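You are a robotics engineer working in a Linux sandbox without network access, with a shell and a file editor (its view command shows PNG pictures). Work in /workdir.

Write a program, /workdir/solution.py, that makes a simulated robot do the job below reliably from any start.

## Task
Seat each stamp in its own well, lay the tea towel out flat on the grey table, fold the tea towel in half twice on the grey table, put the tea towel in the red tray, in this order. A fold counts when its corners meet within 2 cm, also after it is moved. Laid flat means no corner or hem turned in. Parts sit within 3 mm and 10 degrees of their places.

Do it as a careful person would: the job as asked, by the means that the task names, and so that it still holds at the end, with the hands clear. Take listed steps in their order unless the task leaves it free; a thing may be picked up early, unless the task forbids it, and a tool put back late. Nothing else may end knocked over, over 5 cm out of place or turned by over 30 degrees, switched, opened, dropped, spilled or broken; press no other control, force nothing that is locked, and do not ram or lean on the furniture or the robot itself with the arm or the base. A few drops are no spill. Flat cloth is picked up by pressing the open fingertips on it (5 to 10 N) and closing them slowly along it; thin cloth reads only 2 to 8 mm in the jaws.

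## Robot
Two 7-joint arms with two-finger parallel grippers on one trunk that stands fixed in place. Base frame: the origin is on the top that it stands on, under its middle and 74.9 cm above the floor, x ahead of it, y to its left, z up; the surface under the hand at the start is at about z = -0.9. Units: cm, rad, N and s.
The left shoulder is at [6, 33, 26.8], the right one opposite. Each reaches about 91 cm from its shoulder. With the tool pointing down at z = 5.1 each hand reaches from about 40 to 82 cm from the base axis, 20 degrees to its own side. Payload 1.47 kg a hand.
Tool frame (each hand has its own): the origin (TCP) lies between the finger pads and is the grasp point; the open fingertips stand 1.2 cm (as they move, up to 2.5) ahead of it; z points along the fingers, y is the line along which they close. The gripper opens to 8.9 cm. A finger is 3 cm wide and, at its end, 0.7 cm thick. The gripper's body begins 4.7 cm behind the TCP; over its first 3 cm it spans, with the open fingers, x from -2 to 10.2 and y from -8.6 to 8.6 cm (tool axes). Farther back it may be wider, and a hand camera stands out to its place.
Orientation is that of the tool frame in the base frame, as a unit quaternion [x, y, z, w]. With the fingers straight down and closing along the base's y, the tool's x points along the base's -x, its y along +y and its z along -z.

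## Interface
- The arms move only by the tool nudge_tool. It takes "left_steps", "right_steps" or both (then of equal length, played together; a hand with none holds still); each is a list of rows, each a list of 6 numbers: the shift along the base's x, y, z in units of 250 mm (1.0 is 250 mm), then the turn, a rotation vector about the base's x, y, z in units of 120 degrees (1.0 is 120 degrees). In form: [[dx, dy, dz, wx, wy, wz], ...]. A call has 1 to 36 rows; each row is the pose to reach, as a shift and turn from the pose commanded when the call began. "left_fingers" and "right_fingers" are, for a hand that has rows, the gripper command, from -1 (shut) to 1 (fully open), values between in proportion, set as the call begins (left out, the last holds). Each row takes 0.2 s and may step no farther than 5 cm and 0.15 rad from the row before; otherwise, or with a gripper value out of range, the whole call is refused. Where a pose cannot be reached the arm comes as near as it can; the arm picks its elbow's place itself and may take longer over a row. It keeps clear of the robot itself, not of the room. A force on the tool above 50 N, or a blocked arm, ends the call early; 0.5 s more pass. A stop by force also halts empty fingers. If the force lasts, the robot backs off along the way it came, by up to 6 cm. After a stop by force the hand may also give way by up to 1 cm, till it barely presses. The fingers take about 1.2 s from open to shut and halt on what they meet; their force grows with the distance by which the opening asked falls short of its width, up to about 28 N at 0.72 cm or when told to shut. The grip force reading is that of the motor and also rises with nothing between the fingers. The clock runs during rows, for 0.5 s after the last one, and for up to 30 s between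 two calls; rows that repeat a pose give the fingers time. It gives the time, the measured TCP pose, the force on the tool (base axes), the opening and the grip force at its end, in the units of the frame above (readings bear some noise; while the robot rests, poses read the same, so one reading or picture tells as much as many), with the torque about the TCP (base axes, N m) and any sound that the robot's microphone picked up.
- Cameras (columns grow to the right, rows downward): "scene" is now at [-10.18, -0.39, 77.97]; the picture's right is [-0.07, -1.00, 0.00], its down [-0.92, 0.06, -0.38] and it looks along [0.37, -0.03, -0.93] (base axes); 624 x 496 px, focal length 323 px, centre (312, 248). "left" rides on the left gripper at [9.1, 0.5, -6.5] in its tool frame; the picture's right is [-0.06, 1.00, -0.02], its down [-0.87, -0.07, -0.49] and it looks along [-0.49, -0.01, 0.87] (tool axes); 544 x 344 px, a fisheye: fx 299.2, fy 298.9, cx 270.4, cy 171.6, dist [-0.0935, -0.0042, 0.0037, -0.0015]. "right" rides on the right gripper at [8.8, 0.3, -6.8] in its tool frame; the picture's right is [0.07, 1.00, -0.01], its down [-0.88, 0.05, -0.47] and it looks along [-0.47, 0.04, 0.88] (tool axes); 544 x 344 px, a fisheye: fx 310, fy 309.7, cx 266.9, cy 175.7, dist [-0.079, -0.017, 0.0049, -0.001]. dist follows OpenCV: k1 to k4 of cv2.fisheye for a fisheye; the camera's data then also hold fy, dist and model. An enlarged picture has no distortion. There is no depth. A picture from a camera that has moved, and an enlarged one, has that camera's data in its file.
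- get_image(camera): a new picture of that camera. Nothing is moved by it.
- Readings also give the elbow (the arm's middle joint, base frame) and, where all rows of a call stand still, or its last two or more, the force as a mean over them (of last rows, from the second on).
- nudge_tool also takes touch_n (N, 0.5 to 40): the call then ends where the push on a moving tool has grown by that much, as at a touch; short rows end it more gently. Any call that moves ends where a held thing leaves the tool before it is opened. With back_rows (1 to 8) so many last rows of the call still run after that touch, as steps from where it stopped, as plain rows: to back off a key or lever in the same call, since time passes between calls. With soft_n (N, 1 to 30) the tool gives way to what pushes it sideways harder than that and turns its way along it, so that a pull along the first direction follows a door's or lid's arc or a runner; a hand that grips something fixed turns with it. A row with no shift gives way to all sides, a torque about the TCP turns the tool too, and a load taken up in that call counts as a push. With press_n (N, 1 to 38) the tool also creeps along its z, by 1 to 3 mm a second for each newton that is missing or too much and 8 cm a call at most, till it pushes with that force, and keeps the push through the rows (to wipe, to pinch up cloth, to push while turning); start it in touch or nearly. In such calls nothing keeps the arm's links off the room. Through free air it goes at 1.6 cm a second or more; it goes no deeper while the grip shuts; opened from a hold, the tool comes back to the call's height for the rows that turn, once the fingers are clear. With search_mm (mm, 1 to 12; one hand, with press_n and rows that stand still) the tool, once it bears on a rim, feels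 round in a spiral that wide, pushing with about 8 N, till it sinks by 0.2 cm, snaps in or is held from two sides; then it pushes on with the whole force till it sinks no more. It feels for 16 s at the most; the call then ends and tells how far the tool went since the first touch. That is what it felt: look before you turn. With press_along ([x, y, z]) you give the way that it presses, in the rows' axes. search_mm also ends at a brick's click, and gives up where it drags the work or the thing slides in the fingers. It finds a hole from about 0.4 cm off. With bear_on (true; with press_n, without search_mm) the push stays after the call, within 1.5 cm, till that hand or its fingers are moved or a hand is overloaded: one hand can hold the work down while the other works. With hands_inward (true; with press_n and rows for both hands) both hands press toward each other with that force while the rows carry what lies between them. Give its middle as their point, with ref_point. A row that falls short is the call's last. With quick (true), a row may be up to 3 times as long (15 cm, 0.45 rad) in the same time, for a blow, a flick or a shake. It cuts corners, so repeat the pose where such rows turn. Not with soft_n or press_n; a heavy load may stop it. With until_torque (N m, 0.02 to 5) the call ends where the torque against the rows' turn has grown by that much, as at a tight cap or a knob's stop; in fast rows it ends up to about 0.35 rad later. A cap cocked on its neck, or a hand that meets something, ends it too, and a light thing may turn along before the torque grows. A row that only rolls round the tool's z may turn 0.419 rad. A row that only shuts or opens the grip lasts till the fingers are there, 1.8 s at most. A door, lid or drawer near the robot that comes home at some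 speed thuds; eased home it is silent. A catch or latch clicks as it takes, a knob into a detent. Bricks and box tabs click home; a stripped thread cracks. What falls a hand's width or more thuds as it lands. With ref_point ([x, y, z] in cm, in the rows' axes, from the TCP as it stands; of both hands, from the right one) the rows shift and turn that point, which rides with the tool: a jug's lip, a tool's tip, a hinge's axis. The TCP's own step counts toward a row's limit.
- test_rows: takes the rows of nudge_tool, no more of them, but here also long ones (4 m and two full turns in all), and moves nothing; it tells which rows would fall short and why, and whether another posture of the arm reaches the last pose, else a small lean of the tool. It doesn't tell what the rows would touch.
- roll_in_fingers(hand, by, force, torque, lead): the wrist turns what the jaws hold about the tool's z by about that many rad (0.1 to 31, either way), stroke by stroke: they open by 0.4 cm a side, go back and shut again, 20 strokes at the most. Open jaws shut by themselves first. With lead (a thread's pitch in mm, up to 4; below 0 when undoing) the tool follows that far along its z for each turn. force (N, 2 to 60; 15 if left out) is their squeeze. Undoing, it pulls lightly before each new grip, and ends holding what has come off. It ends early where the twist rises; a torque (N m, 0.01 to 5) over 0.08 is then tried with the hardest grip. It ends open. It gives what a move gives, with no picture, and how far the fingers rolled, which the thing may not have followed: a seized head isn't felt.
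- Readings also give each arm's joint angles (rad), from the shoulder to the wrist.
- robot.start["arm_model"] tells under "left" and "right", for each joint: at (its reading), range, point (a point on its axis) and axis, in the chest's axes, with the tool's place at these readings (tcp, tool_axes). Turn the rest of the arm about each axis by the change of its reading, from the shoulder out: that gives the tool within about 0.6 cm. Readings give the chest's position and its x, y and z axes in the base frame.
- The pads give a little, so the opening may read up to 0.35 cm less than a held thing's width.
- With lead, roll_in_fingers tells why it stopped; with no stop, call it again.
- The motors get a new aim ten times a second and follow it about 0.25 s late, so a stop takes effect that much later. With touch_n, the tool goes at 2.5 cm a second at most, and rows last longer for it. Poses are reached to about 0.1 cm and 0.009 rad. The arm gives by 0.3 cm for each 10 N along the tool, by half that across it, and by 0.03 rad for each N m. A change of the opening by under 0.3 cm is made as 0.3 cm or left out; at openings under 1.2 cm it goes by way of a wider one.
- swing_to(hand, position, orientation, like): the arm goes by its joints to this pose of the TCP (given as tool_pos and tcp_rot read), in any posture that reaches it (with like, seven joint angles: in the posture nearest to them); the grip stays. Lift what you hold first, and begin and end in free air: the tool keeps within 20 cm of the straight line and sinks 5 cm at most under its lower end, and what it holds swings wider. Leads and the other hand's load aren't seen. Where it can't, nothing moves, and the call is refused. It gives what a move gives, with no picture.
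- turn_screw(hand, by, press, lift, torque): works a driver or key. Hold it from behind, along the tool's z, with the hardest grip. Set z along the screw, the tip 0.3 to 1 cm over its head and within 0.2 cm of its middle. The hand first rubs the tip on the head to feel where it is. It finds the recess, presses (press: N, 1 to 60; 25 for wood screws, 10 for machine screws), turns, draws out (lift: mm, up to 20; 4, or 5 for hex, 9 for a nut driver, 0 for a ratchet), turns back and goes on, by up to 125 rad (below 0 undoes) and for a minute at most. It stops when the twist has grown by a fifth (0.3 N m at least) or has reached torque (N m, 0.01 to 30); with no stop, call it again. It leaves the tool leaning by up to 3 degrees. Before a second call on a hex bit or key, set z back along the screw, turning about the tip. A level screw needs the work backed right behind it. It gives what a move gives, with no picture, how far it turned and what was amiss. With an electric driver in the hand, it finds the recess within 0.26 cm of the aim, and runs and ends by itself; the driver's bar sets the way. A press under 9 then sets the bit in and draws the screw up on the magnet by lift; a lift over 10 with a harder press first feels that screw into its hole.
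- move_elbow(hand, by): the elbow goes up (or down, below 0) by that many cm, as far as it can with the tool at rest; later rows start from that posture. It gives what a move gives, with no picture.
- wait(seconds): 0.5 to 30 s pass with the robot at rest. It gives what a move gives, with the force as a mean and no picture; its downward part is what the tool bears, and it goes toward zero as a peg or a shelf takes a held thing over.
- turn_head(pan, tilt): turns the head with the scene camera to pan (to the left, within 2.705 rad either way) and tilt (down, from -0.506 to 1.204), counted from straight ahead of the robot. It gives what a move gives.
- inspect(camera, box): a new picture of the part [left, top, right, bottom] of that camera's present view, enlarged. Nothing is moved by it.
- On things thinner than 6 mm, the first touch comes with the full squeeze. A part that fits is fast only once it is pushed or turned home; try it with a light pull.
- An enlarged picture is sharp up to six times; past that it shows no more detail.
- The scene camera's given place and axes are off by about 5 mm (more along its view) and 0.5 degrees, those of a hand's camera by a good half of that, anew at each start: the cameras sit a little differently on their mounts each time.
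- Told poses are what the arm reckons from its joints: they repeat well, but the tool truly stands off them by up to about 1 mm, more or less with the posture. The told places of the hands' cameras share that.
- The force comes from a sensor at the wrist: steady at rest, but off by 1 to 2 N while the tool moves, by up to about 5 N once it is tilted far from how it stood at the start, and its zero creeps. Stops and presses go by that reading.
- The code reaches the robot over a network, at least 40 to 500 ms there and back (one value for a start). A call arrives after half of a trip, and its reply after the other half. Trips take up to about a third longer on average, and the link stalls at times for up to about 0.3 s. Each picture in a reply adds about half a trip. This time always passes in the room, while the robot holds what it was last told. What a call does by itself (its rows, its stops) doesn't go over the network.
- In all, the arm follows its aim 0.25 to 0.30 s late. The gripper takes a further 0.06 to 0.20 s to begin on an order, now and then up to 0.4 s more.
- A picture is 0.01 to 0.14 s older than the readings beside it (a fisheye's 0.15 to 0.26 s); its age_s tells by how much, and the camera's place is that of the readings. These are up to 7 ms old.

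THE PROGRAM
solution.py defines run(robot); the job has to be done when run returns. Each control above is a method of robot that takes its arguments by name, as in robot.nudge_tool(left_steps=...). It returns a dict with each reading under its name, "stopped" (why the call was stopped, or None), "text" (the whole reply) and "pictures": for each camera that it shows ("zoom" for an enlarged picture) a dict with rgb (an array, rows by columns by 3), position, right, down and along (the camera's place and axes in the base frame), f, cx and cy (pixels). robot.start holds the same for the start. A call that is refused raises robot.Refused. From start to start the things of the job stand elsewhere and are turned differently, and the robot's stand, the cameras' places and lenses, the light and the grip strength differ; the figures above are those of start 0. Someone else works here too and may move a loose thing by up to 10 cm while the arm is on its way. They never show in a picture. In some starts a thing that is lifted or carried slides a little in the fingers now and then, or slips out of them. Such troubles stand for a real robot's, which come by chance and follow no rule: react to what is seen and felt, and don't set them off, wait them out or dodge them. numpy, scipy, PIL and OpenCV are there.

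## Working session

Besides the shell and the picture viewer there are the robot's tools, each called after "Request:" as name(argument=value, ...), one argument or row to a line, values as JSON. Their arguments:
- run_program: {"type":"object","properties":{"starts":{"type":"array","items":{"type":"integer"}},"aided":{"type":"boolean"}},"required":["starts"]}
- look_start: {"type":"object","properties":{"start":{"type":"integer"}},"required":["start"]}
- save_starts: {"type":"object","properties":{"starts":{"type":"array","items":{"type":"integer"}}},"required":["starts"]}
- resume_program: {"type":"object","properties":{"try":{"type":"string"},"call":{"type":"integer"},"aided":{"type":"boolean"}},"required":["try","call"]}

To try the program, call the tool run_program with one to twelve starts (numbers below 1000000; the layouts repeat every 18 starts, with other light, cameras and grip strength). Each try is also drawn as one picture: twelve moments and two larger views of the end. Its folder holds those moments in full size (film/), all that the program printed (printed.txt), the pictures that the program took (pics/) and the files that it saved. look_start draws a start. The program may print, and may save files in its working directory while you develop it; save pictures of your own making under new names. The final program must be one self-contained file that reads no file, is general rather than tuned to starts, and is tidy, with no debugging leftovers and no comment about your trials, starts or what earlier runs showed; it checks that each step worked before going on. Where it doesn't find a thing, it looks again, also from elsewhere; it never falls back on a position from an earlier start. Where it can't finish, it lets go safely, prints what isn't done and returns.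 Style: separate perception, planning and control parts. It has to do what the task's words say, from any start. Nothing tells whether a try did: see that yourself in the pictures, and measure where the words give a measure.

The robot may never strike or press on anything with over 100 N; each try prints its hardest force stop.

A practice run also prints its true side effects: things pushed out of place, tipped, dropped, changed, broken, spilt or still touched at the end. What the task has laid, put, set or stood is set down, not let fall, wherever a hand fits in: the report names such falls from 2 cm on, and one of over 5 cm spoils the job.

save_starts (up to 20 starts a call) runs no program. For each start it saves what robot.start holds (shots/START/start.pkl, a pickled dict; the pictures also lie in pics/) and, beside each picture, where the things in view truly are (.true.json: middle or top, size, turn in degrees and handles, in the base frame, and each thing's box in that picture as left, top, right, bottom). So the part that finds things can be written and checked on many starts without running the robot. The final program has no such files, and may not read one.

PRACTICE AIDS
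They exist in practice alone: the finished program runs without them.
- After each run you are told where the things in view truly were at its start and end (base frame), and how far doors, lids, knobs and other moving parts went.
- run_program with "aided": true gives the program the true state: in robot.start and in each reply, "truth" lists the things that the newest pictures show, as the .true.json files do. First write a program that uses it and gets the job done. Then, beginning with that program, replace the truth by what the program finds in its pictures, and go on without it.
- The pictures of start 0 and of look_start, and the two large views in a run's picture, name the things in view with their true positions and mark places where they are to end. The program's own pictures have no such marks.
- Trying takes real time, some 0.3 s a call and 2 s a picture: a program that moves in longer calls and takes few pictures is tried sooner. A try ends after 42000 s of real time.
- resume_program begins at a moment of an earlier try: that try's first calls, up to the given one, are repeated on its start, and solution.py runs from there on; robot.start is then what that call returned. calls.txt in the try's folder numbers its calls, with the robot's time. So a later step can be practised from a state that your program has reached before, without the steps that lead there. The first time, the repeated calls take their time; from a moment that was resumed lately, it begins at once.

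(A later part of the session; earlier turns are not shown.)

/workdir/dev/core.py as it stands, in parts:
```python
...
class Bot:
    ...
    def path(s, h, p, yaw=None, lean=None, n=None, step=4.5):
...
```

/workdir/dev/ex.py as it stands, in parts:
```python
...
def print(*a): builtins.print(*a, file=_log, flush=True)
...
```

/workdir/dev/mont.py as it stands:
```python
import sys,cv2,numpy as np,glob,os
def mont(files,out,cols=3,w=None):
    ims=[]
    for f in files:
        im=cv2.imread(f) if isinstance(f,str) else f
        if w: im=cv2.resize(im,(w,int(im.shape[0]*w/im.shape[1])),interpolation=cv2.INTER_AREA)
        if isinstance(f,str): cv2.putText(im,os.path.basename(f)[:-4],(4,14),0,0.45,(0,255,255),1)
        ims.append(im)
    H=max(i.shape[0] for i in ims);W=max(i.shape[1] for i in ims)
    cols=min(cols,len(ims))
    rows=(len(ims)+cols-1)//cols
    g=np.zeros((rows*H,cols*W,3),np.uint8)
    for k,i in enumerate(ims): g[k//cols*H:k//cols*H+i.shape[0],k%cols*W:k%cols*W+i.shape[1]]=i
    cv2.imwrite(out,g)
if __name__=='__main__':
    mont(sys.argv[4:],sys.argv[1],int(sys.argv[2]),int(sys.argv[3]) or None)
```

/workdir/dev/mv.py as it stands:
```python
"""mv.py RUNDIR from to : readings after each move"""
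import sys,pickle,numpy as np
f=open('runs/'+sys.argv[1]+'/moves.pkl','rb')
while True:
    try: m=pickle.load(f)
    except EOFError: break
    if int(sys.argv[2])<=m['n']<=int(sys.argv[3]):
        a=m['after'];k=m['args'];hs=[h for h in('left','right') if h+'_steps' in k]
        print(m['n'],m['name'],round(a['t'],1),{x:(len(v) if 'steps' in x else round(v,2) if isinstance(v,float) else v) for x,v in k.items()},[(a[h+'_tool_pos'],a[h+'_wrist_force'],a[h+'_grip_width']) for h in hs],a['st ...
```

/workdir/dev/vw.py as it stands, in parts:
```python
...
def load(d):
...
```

Request:
run_program(
  starts=[64,65,66,67,68,69,70,71,47,41,25,29],
  aided=true,
)

```text
start 64: the program ran to its end; ended at 861 s after 577 calls; force stops 0; side effects: none; picture: runs/041_start64/film.png
truly, at the start (base frame, cm): yellow star stamp middle [60.6, -44.5, 1.6], turned 72.0 degrees; green triangle stamp middle [60.0, -30.2, 1.6], turned -23.0 degrees; red round stamp middle [51.4, -46.2, 1.6], turned -124.0 degrees; blue square stamp middle [57.8, -39.1, 1.6], turned -34.0 degrees; teal hexagon stamp middle [52.4, -29.2, 1.6], turned -177.0 degrees; pink heart stamp middle [49.3, -36.0, 1.6], turned 121.0 degrees; tea towel middle [38.3, -5.8, 1.1], its own corners [[25.5, -11.7, -0.7], [41.1, -10.2, -0.7], [46.4, 2.0, -0.7], [30.9, -7.3, 2.4]], 23% lying open; grey table top [23.0, -2.7, -0.8], turned -86.0 degrees; red tray top [43.1, 31.4, -0.4], turned -85.0 degrees; wooden stamp holder middle [38.4, -35.7, 0.4], turned 86.0 degrees; grey project board middle [45.7, -36.2, -0.3], turned 86.0 degrees
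truly, at the end (base frame, cm): yellow star stamp middle [35.0, -39.9, 2.1], turned 85.0 degrees; green triangle stamp middle [36.0, -34.5, 2.1], turned -34.0 degrees; red round stamp middle [36.0, -29.7, 2.1], turned -121.0 degrees; blue square stamp middle [40.4, -40.3, 2.1], turned -5.0 degrees; teal hexagon stamp middle [40.8, -35.2, 2.1], turned -154.0 degrees; pink heart stamp middle [41.2, -30.1, 2.1], turned 86.0 degrees; tea towel middle [45.8, 31.4, 0.0], its own corners [[55.9, 24.0, 0.4], [56.5, 24.0, -0.3], [56.1, 24.4, -0.1], [55.8, 23.9, 0.0]], 25% lying open; grey table top [23.0, -2.7, -0.8], turned -86.0 degrees; red tray top [43.1, 31.1, -0.4], turned -86.0 degrees; red tray middle [43.1, 31.1, 0.8], turned 94.0 degrees; grey project board middle [45.6, -36.1, -0.3], turned 86.0 degrees; wooden stamp holder middle [38.2, -35.0, 0.4], turned 86.0 degrees
All steps are done.

start 65: the program ran to its end; ended at 969 s after 601 calls; force stops 0; side effects: none; picture: runs/041_start65/film.png
truly, at the start (base frame, cm): yellow star stamp middle [49.7, -28.1, 1.8], turned -87.0 degrees; green triangle stamp middle [57.1, -26.5, 1.2], turned -95.0 degrees; red round stamp middle [53.4, -33.3, 1.8], turned -140.0 degrees; blue square stamp middle [58.0, -39.8, 1.5], turned -6.0 degrees; teal hexagon stamp middle [45.0, -46.0, 1.8], turned -116.0 degrees; pink heart stamp middle [52.8, -46.5, 1.8], turned -138.0 degrees; tea towel middle [40.4, 1.9, 1.1], its own corners [[26.6, -3.9, -0.8], [42.4, -3.5, -0.8], [48.3, 9.5, -0.8], [38.3, 7.2, -0.8]], 24% lying open; grey table top [21.0, -2.4, -0.9], turned -89.0 degrees; red tray top [40.6, 27.5, -0.5], turned -88.0 degrees; wooden stamp holder middle [33.3, -38.5, 0.7], turned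 97.0 degrees; grey project board middle [40.6, -37.6, -0.4], turned 97.0 degrees; red tray middle [40.6, 27.5, 0.6], turned 92.0 degrees
truly, at the end (base frame, cm): yellow star stamp middle [31.3, -44.6, 2.7], turned -120.0 degrees; green triangle stamp middle [30.9, -39.2, 2.7], turned -144.0 degrees; red round stamp middle [29.8, -33.0, 2.7], turned -137.0 degrees; blue square stamp middle [36.8, -43.8, 2.5], turned 6.0 degrees; teal hexagon stamp middle [36.1, -38.1, 2.5], turned -144.0 degrees; pink heart stamp middle [35.7, -32.4, 2.5], turned 96.0 degrees; tea towel middle [42.6, 28.5, 0.1], its own corners [[52.2, 20.8, 1.1], [52.9, 20.4, -0.3], [52.9, 20.3, -0.1], [52.2, 21.5, 0.9]], 26% lying open; grey table top [21.0, -2.4, -0.9], turned -89.0 degrees; red tray top [40.5, 27.8, -0.5], turned -87.0 degrees; red tray middle [40.5, 27.8, 0.6], turned 93.0 degrees; grey project board middle [40.5, -37.7, -0.4], turned 96.0 degrees; wooden stamp holder middle [33.3, -38.4, 0.7], turned 96.0 degrees
All steps are done.

start 66: the program ran to its end; ended at 852 s after 557 calls; force stops 0; side effects: none; picture: runs/041_start66/film.png
truly, at the start (base frame, cm): yellow star stamp middle [43.6, -40.0, 1.9], turned -104.0 degrees; green triangle stamp middle [41.3, -45.0, 1.9], turned 110.0 degrees; red round stamp middle [52.2, -32.1, 1.9], turned -37.0 degrees; blue square stamp middle [44.5, -32.2, 1.9], turned -144.0 degrees; teal hexagon stamp middle [42.1, -25.1, 1.4], turned -91.0 degrees; pink heart stamp middle [52.1, -46.2, 1.9], turned -150.0 degrees; tea towel middle [32.8, -1.4, 1.5], its own corners [[19.0, -5.0, -0.4], [34.6, -5.8, -0.4], [42.3, 4.7, -0.4], [25.2, -0.3, 3.3]], 21% lying open; grey table top [19.5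, -2.0, -0.5], turned -89.0 degrees; red tray top [38.7, 29.9, -0.1], turned -80.0 degrees; grey project board middle [39.6, -37.2, 0.0], turned 90.0 degrees; wooden stamp holder middle [32.7, -37.2, 0.7], turned 90.0 degrees; red tray middle [38.7, 29.9, 1.0], turned 100.0 degrees
truly, at the end (base frame, cm): yellow star stamp middle [29.7, -42.2, 2.5], turned -127.0 degrees; green triangle stamp middle [29.1, -36.9, 2.5], turned 89.0 degrees; red round stamp middle [29.7, -31.5, 2.5], turned -40.0 degrees; blue square stamp middle [34.7, -42.1, 2.5], turned 179.0 degrees; teal hexagon stamp middle [34.9, -36.9, 2.5], turned -91.0 degrees; pink heart stamp middle [35.0, -31.6, 2.5], turned 89.0 degrees; tea towel middle [40.9, 30.8, 0.3], its own corners [[51.4, 24.3, 0.7], [52.7, 25.4, 0.1], [52.1, 24.7, 0.1], [51.6, 25.0, 0.3]], 25% lying open; grey table top [19.5, -2.0, -0.5], turned -89.0 degrees; red tray top [38.8, 30.3, -0.1], turned -81.0 degrees; red tray middle [38.8, 30.3, 1.0], turned 99.0 degrees; grey project board middle [39.3, -36.9, 0.0], turned 89.0 degrees; wooden stamp holder middle [32.2, -36.8, 0.7], turned 89.0 degrees
All steps are done.

start 67: the program ran to its end; ended at 959 s after 564 calls; force stops 0; side effects: none; picture: runs/041_start67/film.png
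truly, at the start (base frame, cm): yellow star stamp middle [49.1, -45.7, 1.8], turned 59.0 degrees; green triangle stamp middle [54.8, -34.2, 1.3], turned 81.0 degrees; red round stamp middle [42.9, -51.0, 1.7], turned -143.0 degrees; blue square stamp middle [47.1, -37.9, 1.8], turned 73.0 degrees; teal hexagon stamp middle [44.0, -32.1, 1.8], turned 153.0 degrees; pink heart stamp middle [42.3, -38.6, 1.8], turned 48.0 degrees; tea towel middle [35.1, -4.3, 1.5], its own corners [[21.5, -7.3, -0.6], [34.2, -10.3, -0.6], [43.0, 4.0, -0.6], [28.8, -4.9, 4.6]], 20% lying open; grey table top [21.9, -3.3, -0.7], turned -95.0 degrees; red tray top [45.7, 23.0, -0.3], turned -87.0 degrees; wooden stamp holder middle [30.3, -40.1, 0.6], turned 90.0 degrees; grey project board middle [37.4, -40.1, -0.2], turned 90.0 degrees; red tray middle [45.7, 23.0, 0.9], turned 93.0 degrees
truly, at the end (base frame, cm): yellow star stamp middle [27.2, -45.7, 2.5], turned 90.0 degrees; green triangle stamp middle [26.7, -40.2, 2.5], turned 92.0 degrees; red round stamp middle [27.3, -34.6, 2.5], turned -144.0 degrees; blue square stamp middle [32.9, -45.7, 2.5], turned 91.0 degrees; teal hexagon stamp middle [32.8, -40.1, 2.5], turned 150.0 degrees; pink heart stamp middle [33.0, -34.5, 2.5], turned 91.0 degrees; tea towel middle [48.6, 23.7, 0.1], its own corners [[58.8, 16.7, 1.0], [59.3, 17.3, 0.4], [59.0, 17.3, 0.5], [58.8, 16.9, 0.6]], 25% lying open; grey table top [21.9, -3.3, -0.7], turned -95.0 degrees; red tray top [45.6, 23.2, -0.3], turned -86.0 degrees; red tray middle [45.6, 23.2, 0.9], turned 94.0 degrees; grey project board middle [37.2, -40.1, -0.2], turned 90.0 degrees; wooden stamp holder middle [30.1, -40.1, 0.6], turned 90.0 degrees; dauber middle [54.8, 67.3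, 1.9], turned -95.0 degrees
All steps are done.

start 68: the program ran to its end; ended at 1365 s after 901 calls; force stops 0; side effects: none; picture: runs/041_start68/film.png
truly, at the start (base frame, cm): yellow star stamp middle [52.0, -43.4, 1.9], turned 55.0 degrees; green triangle stamp middle [57.9, -30.7, 1.6], turned -86.0 degrees; red round stamp middle [47.4, -36.3, 1.9], turned 131.0 degrees; blue square stamp middle [44.8, -45.6, 1.9], turned 125.0 degrees; teal hexagon stamp middle [44.6, -25.6, 1.6], turned -101.0 degrees; pink heart stamp middle [59.1, -43.7, 1.3], turned -51.0 degrees; tea towel middle [37.9, -5.7, 1.8], its own corners [[24.2, -10.5, -0.4], [37.0, -12.1, -0.4], [45.7, 2.8, -0.4], [30.7, -5.2, 2.7]], 21% lying open; grey table top [20.7, -3.6, -0.5], turned -87.0 degrees; red tray top [42.4, 28.7, -0.1], turned -81.0 degrees; wooden stamp holder middle [35.5, -37.3, 0.8], turned 93.0 degrees; grey project board middle [42.2, -36.9, 0.0], turned 93.0 degrees
truly, at the end (base frame, cm): yellow star stamp middle [32.1, -42.6, 2.5], turned 22.0 degrees; green triangle stamp middle [38.1, -37.0, 2.0], turned -84.0 degrees; red round stamp middle [31.6, -32.8, 2.5], turned 135.0 degrees; blue square stamp middle [37.1, -42.5, 2.5], turned 95.0 degrees; teal hexagon stamp middle [49.4, -31.4, 1.9], turned -124.0 degrees; pink heart stamp middle [36.6, -32.5, 2.5], turned 94.0 degrees; tea towel middle [37.9, -5.7, 1.8], its own corners [[24.2, -10.5, -0.4], [37.0, -12.1, -0.4], [45.7, 2.8, -0.4], [30.7, -5.2, 2.7]], 21% lying open; grey table top [20.7, -3.6, -0.5], turned -87.0 degrees; red tray top [42.4, 28.7, -0.1], turned -81.0 degrees; red tray middle [42.4, 28.7, 1.0], turned 99.0 degrees; grey project board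 middle [41.0, -37.1, 0.0], turned 93.0 degrees; wooden stamp holder middle [34.4, -37.6, 0.8], turned 94.0 degrees
Gave up: not seated: triangle, hexagon.
Not done: seat the stamps, lay the towel out flat, fold it once, fold it again, put it in the tray.

start 69: the program ran to its end; ended at 971 s after 621 calls; force stops 0; side effects: none; picture: runs/041_start69/film.png
truly, at the start (base frame, cm): yellow star stamp middle [46.9, -37.9, 1.7], turned -151.0 degrees; green triangle stamp middle [38.2, -45.7, 1.7], turned 178.0 degrees; red round stamp middle [47.9, -31.8, 1.7], turned 8.0 degrees; blue square stamp middle [53.9, -25.6, 1.1], turned 77.0 degrees; teal hexagon stamp middle [41.2, -42.7, 1.7], turned 38.0 degrees; pink heart stamp middle [48.6, -45.3, 1.7], turned 43.0 degrees; tea towel middle [38.5, -3.6, 1.1], its own corners [[25.8, -8.2, -0.7], [42.1, -8.1, -0.7], [46.7, 4.8, -0.7], [31.6, 3.5, -0.5]], 24% lying open; grey table top [18.8, 0.0, -0.8], turned -91.0 degrees; red tray top [43.5, 27.6, -0.4], turned -90.0 degrees; grey project board middle [38.6, -35.6, -0.3], turned 83.0 degrees; wooden stamp holder middle [31.9, -34.7, 0.5], turned 83.0 degrees; red tray middle [43.5, 27.6, 0.8], turned 90.0 degrees
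truly, at the end (base frame, cm): yellow star stamp middle [28.7, -40.0, 2.3], turned -133.0 degrees; green triangle stamp middle [29.4, -35.1, 2.3], turned -157.0 degrees; red round stamp middle [29.8, -29.3, 2.3], turned 10.0 degrees; blue square stamp middle [33.8, -40.6, 2.3], turned 83.0 degrees; teal hexagon stamp middle [34.3, -35.2, 2.3], turned 23.0 degrees; pink heart stamp middle [35.1, -30.0, 2.3], turned 82.0 degrees; tea towel middle [46.5, 27.2, 0.0], its own corners [[55.6, 19.0, 0.4], [56.8, 19.1, -0.3], [56.6, 19.7, 0.1], [55.7, 19.3, 0.2]], 25% lying open; grey table top [18.8, 0.0, -0.8], turned -91.0 degrees; red tray top [43.5, 27.2, -0.4], turned -90.0 degrees; red tray middle [43.5, 27.2, 0.8], turned 90.0 degrees; grey project board middle [38.5, -35.7, -0.3], turned 83.0 degrees; wooden stamp holder middle [31.8, -34.9, 0.5], turned 83.0 degrees
All steps are done.

start 70: the program ran to its end; ended at 904 s after 563 calls; force stops 0; side effects: none; picture: runs/041_start70/film.png
truly, at the start (base frame, cm): yellow star stamp middle [46.1, -41.1, 2.3], turned 118.0 degrees; green triangle stamp middle [42.7, -36.0, 2.3], turned 154.0 degrees; red round stamp middle [52.4, -43.7, 2.3], turned -18.0 degrees; blue square stamp middle [56.5, -40.3, 2.3], turned 103.0 degrees; teal hexagon stamp middle [49.7, -26.3, 2.3], turned -96.0 degrees; pink heart stamp middle [41.1, -28.1, 2.3], turned 161.0 degrees; tea towel middle [34.6, -4.0, 1.9], its own corners [[21.7, -10.0, -0.1], [37.7, -8.3, -0.1], [43.3, 2.9, -0.1], [28.1, -4.6, 3.3]], 22% lying open; grey table top [19.1, -4.5, -0.2], turned -87.0 degrees; red tray top [38.0, 28.6, 0.2], turned -90.0 degrees; wooden stamp holder middle [33.4, -39.8, 1.1], turned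 109.0 degrees; grey project board middle [40.1, -37.6, 0.3], turned 109.0 degrees; red tray middle [38.0, 28.6, 1.3], turned 90.0 degrees
truly, at the end (base frame, cm): yellow star stamp middle [32.3, -46.4, 2.9], turned 110.0 degrees; green triangle stamp middle [30.2, -41.4, 2.9], turned 109.0 degrees; red round stamp middle [28.9, -36.1, 2.9], turned -16.0 degrees; blue square stamp middle [37.6, -44.5, 2.9], turned 109.0 degrees; teal hexagon stamp middle [35.8, -39.4, 2.9], turned -71.0 degrees; pink heart stamp middle [34.0, -34.2, 2.9], turned 110.0 degrees; tea towel middle [40.6, 28.1, 0.6], its own corners [[49.8, 20.4, 1.0], [51.0, 20.7, 0.3], [50.6, 20.4, 0.4], [50.0, 20.7, 0.6]], 25% lying open; grey table top [19.1, -4.5, -0.2], turned -87.0 degrees; red tray top [37.8, 28.4, 0.2], turned -90.0 degrees; red tray middle [37.8, 28.4, 1.3], turned 90.0 degrees; grey project board middle [39.8, -37.8, 0.3], turned 109.0 degrees; wooden stamp holder middle [33.3, -40.3, 1.1], turned 109.0 degrees
All steps are done.

start 71: the program ran to its end; ended at 852 s after 575 calls; force stops 0; side effects: none; picture: runs/041_start71/film.png
truly, at the start (base frame, cm): yellow star stamp middle [39.5, -33.1, 2.3], turned 146.0 degrees; green triangle stamp middle [44.7, -28.4, 2.3], turned 178.0 degrees; red round stamp middle [40.1, -41.2, 2.3], turned -111.0 degrees; blue square stamp middle [46.7, -32.9, 2.3], turned 48.0 degrees; teal hexagon stamp middle [39.5, -26.8, 2.3], turned -6.0 degrees; pink heart stamp middle [47.8, -41.5, 2.3], turned 1.0 degrees; tea towel middle [33.4, -1.1, 1.8], its own corners [[19.2, -5.0, 0.0], [35.4, -5.3, 0.0], [43.9, 4.4, 0.0], [29.3, 3.8, 6.0]], 22% lying open; grey table top [18.1, 1.3, -0.1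], turned -90.0 degrees; red tray top [36.9, 32.5, 0.3], turned -92.0 degrees; grey project board middle [36.8, -33.0, 0.4], turned 95.0 degrees; wooden stamp holder middle [30.3, -33.6, 1.2], turned 95.0 degrees
truly, at the end (base frame, cm): yellow star stamp middle [28.1, -38.9, 2.9], turned 167.0 degrees; green triangle stamp middle [28.0, -34.0, 2.9], turned -145.0 degrees; red round stamp middle [27.2, -28.7, 2.9], turned -114.0 degrees; blue square stamp middle [33.0, -38.3, 2.9], turned 5.0 degrees; teal hexagon stamp middle [32.5, -33.2, 2.9], turned -25.0 degrees; pink heart stamp middle [32.2, -28.2, 2.9], turned 95.0 degrees; tea towel middle [40.2, 33.3, 0.6], its own corners [[50.2, 25.4, 1.0], [50.5, 25.1, 0.4], [50.3, 25.3, 0.5], [50.1, 25.8, 0.8]], 25% lying open; grey table top [18.1, 1.3, -0.1], turned -90.0 degrees; red tray top [36.8, 32.9, 0.3], turned -92.0 degrees; red tray middle [36.8, 32.9, 1.4], turned 88.0 degrees; grey project board middle [36.7, -33.0, 0.4], turned 95.0 degrees; wooden stamp holder middle [30.1, -33.5, 1.2], turned 95.0 degrees
All steps are done.

start 47: the program ran to its end; ended at 859 s after 553 calls; force stops 0; side effects: none; picture: runs/041_start47/film.png
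truly, at the start (base frame, cm): yellow star stamp middle [49.7, -28.0, 1.8], turned -87.0 degrees; green triangle stamp middle [57.1, -26.5, 1.2], turned -95.0 degrees; red round stamp middle [53.4, -33.3, 1.8], turned -140.0 degrees; blue square stamp middle [58.0, -39.8, 1.5], turned -6.0 degrees; teal hexagon stamp middle [45.0, -45.9, 1.8], turned -116.0 degrees; pink heart stamp middle [52.8, -46.5, 1.8], turned -138.0 degrees; tea towel middle [40.4, 1.9, 1.1], its own corners [[26.6, -3.9, -0.8], [42.4, -3.5, -0.8], [48.3, 9.5, -0.8], [38.3, 7.2, -0.8]], 24% lying open; grey table top [21.0, -2.4, -0.9], turned -89.0 degrees; red tray top [40.6, 27.5, -0.5], turned -87.0 degrees; wooden stamp holder middle [33.3, -38.5, 0.7], turned 97.0 degrees; grey project board middle [40.6, -37.6, -0.4], turned 97.0 degrees; red tray middle [40.6, 27.5, 0.6], turned 93.0 degrees
truly, at the end (base frame, cm): yellow star stamp middle [31.4, -44.5, 2.7], turned -119.0 degrees; green triangle stamp middle [30.8, -39.1, 2.7], turned -143.0 degrees; red round stamp middle [29.7, -33.0, 2.7], turned -143.0 degrees; blue square stamp middle [36.8, -43.7, 2.5], turned 8.0 degrees; teal hexagon stamp middle [36.0, -38.0, 2.5], turned -139.0 degrees; pink heart stamp middle [35.5, -32.2, 2.5], turned 98.0 degrees; tea towel middle [42.4, 27.8, -0.2], its own corners [[52.1, 21.1, 0.5], [53.3, 20.8, -0.4], [53.0, 20.5, -0.3], [52.3, 20.8, 0.4]], 26% lying open; grey table top [21.0, -2.4, -0.9], turned -89.0 degrees; red tray top [40.5, 27.8, -0.5], turned -88.0 degrees; red tray middle [40.5, 27.8, 0.6], turned 92.0 degrees; grey project board middle [40.5, -37.4, -0.4], turned 97.0 degrees; wooden stamp holder middle [33.2, -38.3, 0.7], turned 97.0 degrees
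All steps are done.

start 41: the program ran to its end; ended at 879 s after 562 calls; force stops 0; side effects: none; picture: runs/041_start41/film.png
truly, at the start (base frame, cm): yellow star stamp middle [42.9, -33.9, 1.7], turned 98.0 degrees; green triangle stamp middle [46.4, -44.1, 1.7], turned -27.0 degrees; red round stamp middle [44.5, -38.9, 1.7], turned 155.0 degrees; blue square stamp middle [51.3, -44.1, 1.7], turned 30.0 degrees; teal hexagon stamp middle [52.2, -35.2, 1.7], turned 96.0 degrees; pink heart stamp middle [54.3, -46.7, 1.7], turned -57.0 degrees; tea towel middle [31.9, -6.5, 0.9], its own corners [[17.9, -12.1, -0.9], [33.5, -11.4, -0.8], [42.2, 0.8, -0.9], [24.5, -0.9, -0.7]], 26% lying open; grey table top [18.4, -6.3, -0.9], turned -90.0 degrees; red tray top [38.6, 23.5, -0.5], turned -103.0 degrees; wooden stamp holder middle [31.3, -43.0, 0.8], turned 105.0 degrees; grey project board middle [38.4, -41.1, -0.4], turned 105.0 degrees; red tray middle [38.6, 23.5, 0.6], turned 77.0 degrees
truly, at the end (base frame, cm): yellow star stamp middle [30.0, -49.2, 2.7], turned 100.0 degrees; green triangle stamp middle [29.2, -43.0, 2.7], turned -19.0 degrees; red round stamp middle [27.9, -37.8, 2.7], turned 149.0 degrees; blue square stamp middle [35.8, -48.1, 2.7], turned 10.0 degrees; teal hexagon stamp middle [34.6, -42.5, 2.7], turned 101.0 degrees; pink heart stamp middle [33.6, -36.8, 2.7], turned 101.0 degrees; tea towel middle [42.0, 22.8, -0.1], its own corners [[49.7, 13.1, 1.5], [49.3, 13.8, -0.5], [50.2, 14.1, 1.3], [49.8, 13.2, 1.1]], 25% lying open; grey table top [18.4, -6.3, -0.9], turned -90.0 degrees; red tray top [38.8, 23.5, -0.5], turned -103.0 degrees; red tray middle [38.8, 23.5, 0.6], turned 77.0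 degrees; grey project board middle [38.5, -41.1, -0.4], turned 105.0 degrees; wooden stamp holder middle [31.9, -43.0, 0.8], turned 101.0 degrees; dauber middle [44.9, 66.9, 1.7], turned -90.0 degrees
All steps are done.

start 25: the program ran to its end; ended at 905 s after 569 calls; force stops 0; side effects: none; picture: runs/041_start25/film.png
truly, at the start (base frame, cm): yellow star stamp middle [44.3, -30.9, 1.7], turned -177.0 degrees; green triangle stamp middle [55.9, -26.2, 1.0], turned 146.0 degrees; red round stamp middle [43.6, -37.9, 1.7], turned -130.0 degrees; blue square stamp middle [54.2, -35.8, 1.7], turned 77.0 degrees; teal hexagon stamp middle [44.0, -42.8, 1.7], turned 8.0 degrees; pink heart stamp middle [51.0, -41.9, 1.7], turned 76.0 degrees; tea towel middle [31.4, -1.1, 1.5], its own corners [[18.7, -6.5, -0.7], [34.2, -5.1, -0.7], [39.2, 7.2, -0.7], [26.7, 3.7, -0.7]], 20% lying open; grey table top [20.1, -3.5, -0.8], turned -87.0 degrees; red tray top [39.9, 23.5, -0.4], turned -104.0 degrees; wooden stamp holder middle [33.4, -39.0, 0.5], turned 98.0 degrees; grey project board middle [40.4, -38.0, -0.2], turned 98.0 degrees; red tray middle [39.9, 23.5, 0.6], turned 76.0 degrees
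truly, at the end (base frame, cm): yellow star stamp middle [31.5, -44.5, 2.2], turned 170.0 degrees; green triangle stamp middle [30.3, -39.3, 2.2], turned 97.0 degrees; red round stamp middle [30.1, -34.2, 2.2], turned -129.0 degrees; blue square stamp middle [36.4, -43.7, 2.2], turned 97.0 degrees; teal hexagon stamp middle [35.8, -38.6, 2.2], turned 38.0 degrees; pink heart stamp middle [35.3, -33.5, 2.2], turned 97.0 degrees; tea towel middle [41.6, 22.9, 0.0], its own corners [[49.5, 13.6, 0.3], [50.1, 13.0, -0.3], [49.8, 12.9, -0.2], [49.5, 14.2, 0.1]], 26% lying open; grey table top [20.1, -3.5, -0.8], turned -87.0 degrees; red tray top [39.9, 23.5, -0.4], turned -104.0 degrees; red tray middle [39.9, 23.5, 0.6], turned 76.0 degrees; grey project board middle [40.4, -38.0, -0.2], turned 97.0 degrees; wooden stamp holder middle [33.3, -38.9, 0.5], turned 97.0 degrees
All steps are done.

start 29: the program ran to its end; ended at 851 s after 564 calls; force stops 0; side effects: none; picture: runs/041_start29/film.png
truly, at the start (base frame, cm): yellow star stamp middle [49.7, -28.1, 1.8], turned -87.0 degrees; green triangle stamp middle [57.1, -26.5, 1.2], turned -95.0 degrees; red round stamp middle [53.4, -33.3, 1.8], turned -140.0 degrees; blue square stamp middle [58.0, -39.8, 1.5], turned -6.0 degrees; teal hexagon stamp middle [45.0, -46.0, 1.8], turned -116.0 degrees; pink heart stamp middle [52.8, -46.5, 1.8], turned -138.0 degrees; tea towel middle [40.4, 1.9, 1.1], its own corners [[26.6, -3.9, -0.8], [42.4, -3.5, -0.8], [48.3, 9.5, -0.8], [38.3, 7.2, -0.8]], 24% lying open; grey table top [21.0, -2.4, -0.9], turned -89.0 degrees; red tray top [40.6, 27.5, -0.5], turned -88.0 degrees; wooden stamp holder middle [33.3, -38.5, 0.7], turned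 97.0 degrees; grey project board middle [40.6, -37.6, -0.4], turned 97.0 degrees; red tray middle [40.6, 27.5, 0.6], turned 92.0 degrees
truly, at the end (base frame, cm): yellow star stamp middle [31.5, -44.7, 2.7], turned -119.0 degrees; green triangle stamp middle [30.9, -39.2, 2.7], turned -143.0 degrees; red round stamp middle [29.9, -33.1, 2.7], turned -150.0 degrees; blue square stamp middle [36.9, -43.8, 2.5], turned 7.0 degrees; teal hexagon stamp middle [36.2, -38.1, 2.5], turned -143.0 degrees; pink heart stamp middle [35.6, -32.4, 2.5], turned 97.0 degrees; tea towel middle [42.9, 27.0, -0.2], its own corners [[52.7, 19.7, 0.6], [53.4, 19.1, -0.4], [53.2, 19.2, -0.2], [52.7, 20.2, 0.3]], 26% lying open; grey table top [21.0, -2.4, -0.9], turned -89.0 degrees; red tray top [40.5, 27.1, -0.5], turned -87.0 degrees; red tray middle [40.5, 27.1, 0.6], turned 93.0 degrees; grey project board middle [40.6, -37.6, -0.4], turned 97.0 degrees; wooden stamp holder middle [33.3, -38.5, 0.7], turned 97.0 degrees
All steps are done.
```

```bash
cd /workdir; cp -r src src_041; python3 dev/rel.py 41 all 123 | cut -c1-190 | sed 's/ s (.*) r / r /'; grep -c SETBACK runs/041_*/log.txt | tr '\n' ' '; grep -v SHORT runs/041_start68/log.txt | cut -c1-150 | head -40
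```

```text
s25 #1 0.2 0.2 r (1.0 -0.5 0.3)(0.4 1.2 0.3) l (1.0 -0.5 0.3)(0.3 1.2 0.2)
s25 #2 0.27 0.32 r (0.8 -0.4 0.7)(0.9 -1.1 0.5)(1.1 -0.3 0.2) all 1.5 l (0.8 -0.4 0.7)(0.8 -1.0 0.4)(1.1 -0.3 0.2) all 1.4
s25 #3 1.33 0.44 r (-0.8 0.4 0.6)(-0.8 1.1 0.4)(-0.2 -0.1 0.1) all 1.5
s29 #1 0.23 0.21 r (0.6 -1.0 0.2)(-0.1 0.6 0.0) l (0.6 -1.1 0.2)(-0.2 0.6 0.0)
s29 #2 0.29 0.23 r (0.7 -0.5 1.0)(0.9 -0.9 0.7)(0.6 0.3 0.1) all 1.5 l (0.7 -0.5 1.0)(0.8 -0.9 0.7)(0.6 0.3 0.1) all 1.4
s29 #3 0.36 0.47 r (-0.7 0.6 1.0)(-0.7 1.2 0.7)(-0.3 0.1 0.2) all 1.6
s41 #1 0.27 0.2 r (1.9 -0.1 1.6)(-0.6 0.4 0.0) l (0.6 -0.3 1.5)(-0.6 0.3 0.0)
s41 #2 0.27 0.27 r (0.7 0.9 0.6)(0.2 0.6 0.1)(0.8 1.1 0.1) all 1.4 l (0.7 0.9 0.5)(0.1 0.6 0.1)(0.7 1.1 0.1) all 1.3
s41 #3 0.65 0.48 r (0.5 -0.6 2.0)(0.8 0.5 1.8)(0.6 -0.5 1.6) all 2.1
s47 #1 0.24 0.2 r (-0.1 -0.9 0.1)(0.0 0.7 0.2) l (-0.2 -0.9 0.1)(0.0 0.8 0.2)
s47 #2 0.32 0.28 r (0.9 -0.1 0.8)(1.0 -0.6 0.7)(0.8 -0.0 0.2) all 1.4 l (0.9 -0.1 0.8)(1.0 -0.5 0.7)(0.8 -0.0 0.2) all 1.3
s47 #3 1.16 0.43 r (-1.2 0.3 0.9)(-1.0 0.0 0.8)(-0.3 -0.3 0.1) all 1.5
s64 #1 0.19 0.16 r (-0.4 -0.5 0.3)(0.0 0.6 0.2) l (-0.3 -0.4 0.2)(-0.0 0.7 0.1)
s64 #2 0.27 0.24 r (1.1 0.1 0.6)(1.1 0.3 0.2)(0.7 0.0 0.1) all 1.3 l (1.0 0.1 0.6)(1.0 0.3 0.2)(0.6 0.1 0.1) all 1.2
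s64 #3 0.59 0.43 r (-0.6 0.0 0.7)(-0.7 -0.1 0.3)(-0.4 0.3 0.2) all 0.9
s65 #1 0.21 0.21 r (1.2 -0.0 0.2)(0.1 -0.1 1.7) l (1.2 -0.1 0.2)(0.1 -0.0 1.5)
s65 #2 0.27 0.27 r (0.1 -0.3 1.7)(0.1 -1.2 1.5)(0.0 0.0 0.2) all 1.9 l (0.1 -0.3 1.6)(0.2 -1.1 1.3)(0.0 0.0 0.2) all 1.7
s65 #3 0.4 0.44 r (-0.6 0.4 1.4)(-0.6 1.1 1.2)(0.0 0.0 0.2) all 1.7
s66 #1 0.2 0.2 r (0.6 -0.2 0.3)(0.2 0.6 1.1) l (0.6 -0.2 0.2)(0.2 0.6 0.9)
s66 #2 0.28 0.24 r (1.1 0.1 0.8)(0.9 -0.4 0.5)(0.7 -0.1 0.2) all 1.4 l (1.2 0.1 0.7)(0.9 -0.3 0.4)(0.8 -0.1 0.1) all 1.4
s66 #3 0.44 0.48 r (-1.5 -0.9 0.6)(-1.2 -0.3 0.2)(0.0 0.0 0.0) all 1.8
s67 #1 0.2 0.2 r (0.0 -0.6 0.4)(0.2 -0.1 0.1) l (0.0 -0.6 0.3)(0.2 0.0 0.2)
s67 #2 0.23 0.23 r (0.4 -0.4 0.5)(0.4 -0.4 0.4)(0.0 -0.3 0.2) all 0.8 l (0.5 -0.3 0.5)(0.5 -0.4 0.4)(0.1 -0.2 0.2) all 0.8
s67 #3 0.43 0.55 r (-0.6 -0.5 0.6)(-0.5 -0.3 0.2)(-0.3 0.1 0.1) all 1.0

s69 #1 0.2 0.2 r (0.0 -0.2 0.2)(0.1 0.1 0.6) l (0.1 -0.2 0.2)(0.1 0.1 0.5)
s69 #2 0.28 0.32 r (1.2 0.3 0.4)(0.0 -0.2 0.2)(1.0 0.2 0.2) all 1.3 l (1.1 0.4 0.4)(0.0 -0.1 0.2)(0.9 0.2 0.2) all 1.2
s69 #3 1.16 0.56 r (-1.2 -0.0 0.7)(-1.1 0.3 0.5)(-0.1 0.6 0.4) all 1.4
s70 #1 0.2 0.23 r (0.2 -0.2 0.7)(0.2 0.5 0.2) l (0.2 -0.2 0.7)(0.1 0.7 0.2)
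s70 #2 0.27 0.23 r (1.0 -0.0 0.8)(0.9 -0.2 0.4)(0.6 -0.1 0.2) all 1.3 l (0.9 -0.0 0.7)(0.9 -0.2 0.4)(0.6 -0.1 0.2) all 1.1
s70 #3 1.13 0.51 r (-1.2 -0.2 0.7)(-1.0 0.0 0.3)(-0.3 -0.2 0.1) all 1.4
s71 #1 0.2 0.2 r (0.1 -0.6 0.3)(0.2 0.3 0.1) l (0.2 -0.6 0.2)(0.2 0.3 0.1)
s71 #2 0.28 0.28 r (-0.2 -0.3 0.4)(-0.1 -0.6 0.2)(0.2 -0.2 0.1) all 0.6 l (-0.1 -0.3 0.4)(0.0 -0.6 0.2)(0.2 -0.2 0.1) all 0.6
s71 #3 1.16 0.6 r (-0.4 0.3 0.5)(-0.5 0.7 0.4)(-0.3 0.2 0.1) all 0.9
runs/041_start25/log.txt:0 runs/041_start29/log.txt:0 runs/041_start41/log.txt:0 runs/041_start47/log.txt:0 runs/041_start64/log.txt:0 runs/041_start65/log.txt:0 runs/041_start66/log.txt:0 runs/041_start67/log.txt:0 runs/041_start68/log.txt:3 runs/041_start69/log.txt:2 runs/041_start70/log.txt:0 runs/041_start71/log.txt:0 [14 t=20] TABLE -0.51 Box(centre=array([20.26, -1.12]), size=array([ 79.  , 132.36]), yaw=np.float64(0.05600000000000033))
[50 t=71] PICK triangle [ 57.26 -30.67   1.35] 1.48
[51 t=76]   STOP stopped in row 22 (right hand): the held thing left the tool; the commanded pose is now the measured one
[51 t=76] SETBACK stopped in row 22 (right hand): the held thing left the tool; the commanded pose is now the measured one ['_seat', '_carry', '_move'
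[102 t=149] PICK star [ 52.08 -43.57   1.3 ] 1.48
[106 t=174] SEAT True [-0.72 -0.43  0.29]
[156 t=247] PICK round [ 46.98 -36.54   1.42] 1.48
[160 t=272] SEAT True [-0.22  0.57  0.29]
[212 t=347] PICK square [ 43.94 -45.72   1.36] 1.48
[216 t=370] SEAT True [-0.78 -0.42  0.26]
[267 t=445] PICK heart [ 59.19 -43.55   0.71] 1.48
[272 t=474] SEAT True [ 0.14 -0.24  0.29]
[319 t=538] PICK hexagon [ 44.15 -26.01   1.  ] 1.48
[371 t=613] PICK hexagon [ 48.42 -33.55   1.34] 1.48
[417 t=677] SETBACK the stamp has moved ['run', '_place', '_pick']
[463 t=742] PICK hexagon [ 50.84 -33.61   1.45] 1.48
[512 t=809] PICK hexagon [ 45.11 -36.51   1.3 ] 1.48
[564 t=884] PICK hexagon [ 49.39 -31.64   1.34] 1.48
[613 t=951] PICK hexagon [ 46.13 -36.79   1.4 ] 1.48
[898 t=1359] SETBACK not seated: triangle, hexagon ['run', 'work', 'run']
[899 t=1359] HOME d03 d12 d01 d32 [8.9, 17.3, 12.9, 17.3] all 25.3 0.21 C [[24.2, -10.5, -0.4], [37.0, -12.1, -0.4], [45.7, 2.8, -0.4], [30.7, -5.2, 2
[901 t=1364] END
```

```bash
cd /workdir; python3 dev/vw.py 41 68 '^(5[2-9]|[6-9][0-9]) .*_inspect_holder' 2 640 0:4; python3 dev/mv.py 041_start68 49 54; python3 - <<'E'
import sys; sys.path.insert(0,'dev')
import vw
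V=vw.load('runs/041_start68')
for n in (80,300,890):
    p=[p for p in V if p['n']<=n][-1]; print(p['n'],p['truth']['green triangle stamp'])
print(p['truth']['red round stamp']); print(p['truth']['wooden stamp holder'])
E
```

```text
4
49 nudge_tool 69.7 {'right_steps': 6, 'touch_n': 5} [([58.36, -30.58, 4.26], [-0.8, -0.1, 0.7], 2.92)] 
50 nudge_tool 71.2 {'right_steps': 1, 'right_fingers': -1.0} [([58.34, -30.58, 4.26], [-0.9, 0.1, 0.7], 1.48)] 
51 nudge_tool 76.1 {'right_steps': 22} [([32.92, -37.37, 7.01], [0.1, -0.3, -0.1], 0.0)] stopped in row 22 (right hand): the held thing left the tool; the commanded pose is now the measured one
52 nudge_tool 77.4 {'right_steps': 1, 'right_fingers': -0.71} [([32.93, -37.36, 7.0], [0.2, -0.3, 0.0], 1.29)] 
53 nudge_tool 78.7 {'right_steps': 3} [([32.9, -37.38, 10.98], [0.1, -0.4, -0.1], 1.29)] 
54 nudge_tool 80.6 {'right_steps': 6, 'right_fingers': 1.0} [([52.66, -36.38, 28.49], [-0.1, -0.2, -0.2], 8.89)] 
78 {'name': 'green triangle stamp', 'centre': [39.2, -36.4, 2.0], 'size': [3.5, 3.1, 3.5], 'yaw': -95.0, 'tilt': 89, 'foot_top_z': [-0.1, 4.2]}
298 {'name': 'green triangle stamp', 'centre': [38.1, -36.9, 2.0], 'size': [3.5, 3.1, 3.5], 'yaw': -84.0, 'tilt': 88, 'foot_top_z': [-0.2, 4.2]}
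890 {'name': 'green triangle stamp', 'centre': [38.1, -37.0, 2.0], 'size': [3.5, 3.1, 3.5], 'yaw': -84.0, 'tilt': 88, 'foot_top_z': [-0.2, 4.2]}
{'name': 'red round stamp', 'centre': [31.6, -32.8, 2.5], 'size': [3.3, 3.3, 3.5], 'yaw': 135.0, 'tilt': 0, 'foot_top_z': [0.7, 4.2]}
{'name': 'wooden stamp holder', 'centre': [34.4, -37.6, 0.8], 'size': [15.8, 10.8, 1.3], 'yaw': 94.0, 'tilt': 0, 'foot_top_z': [0.1, 1.4]}
```

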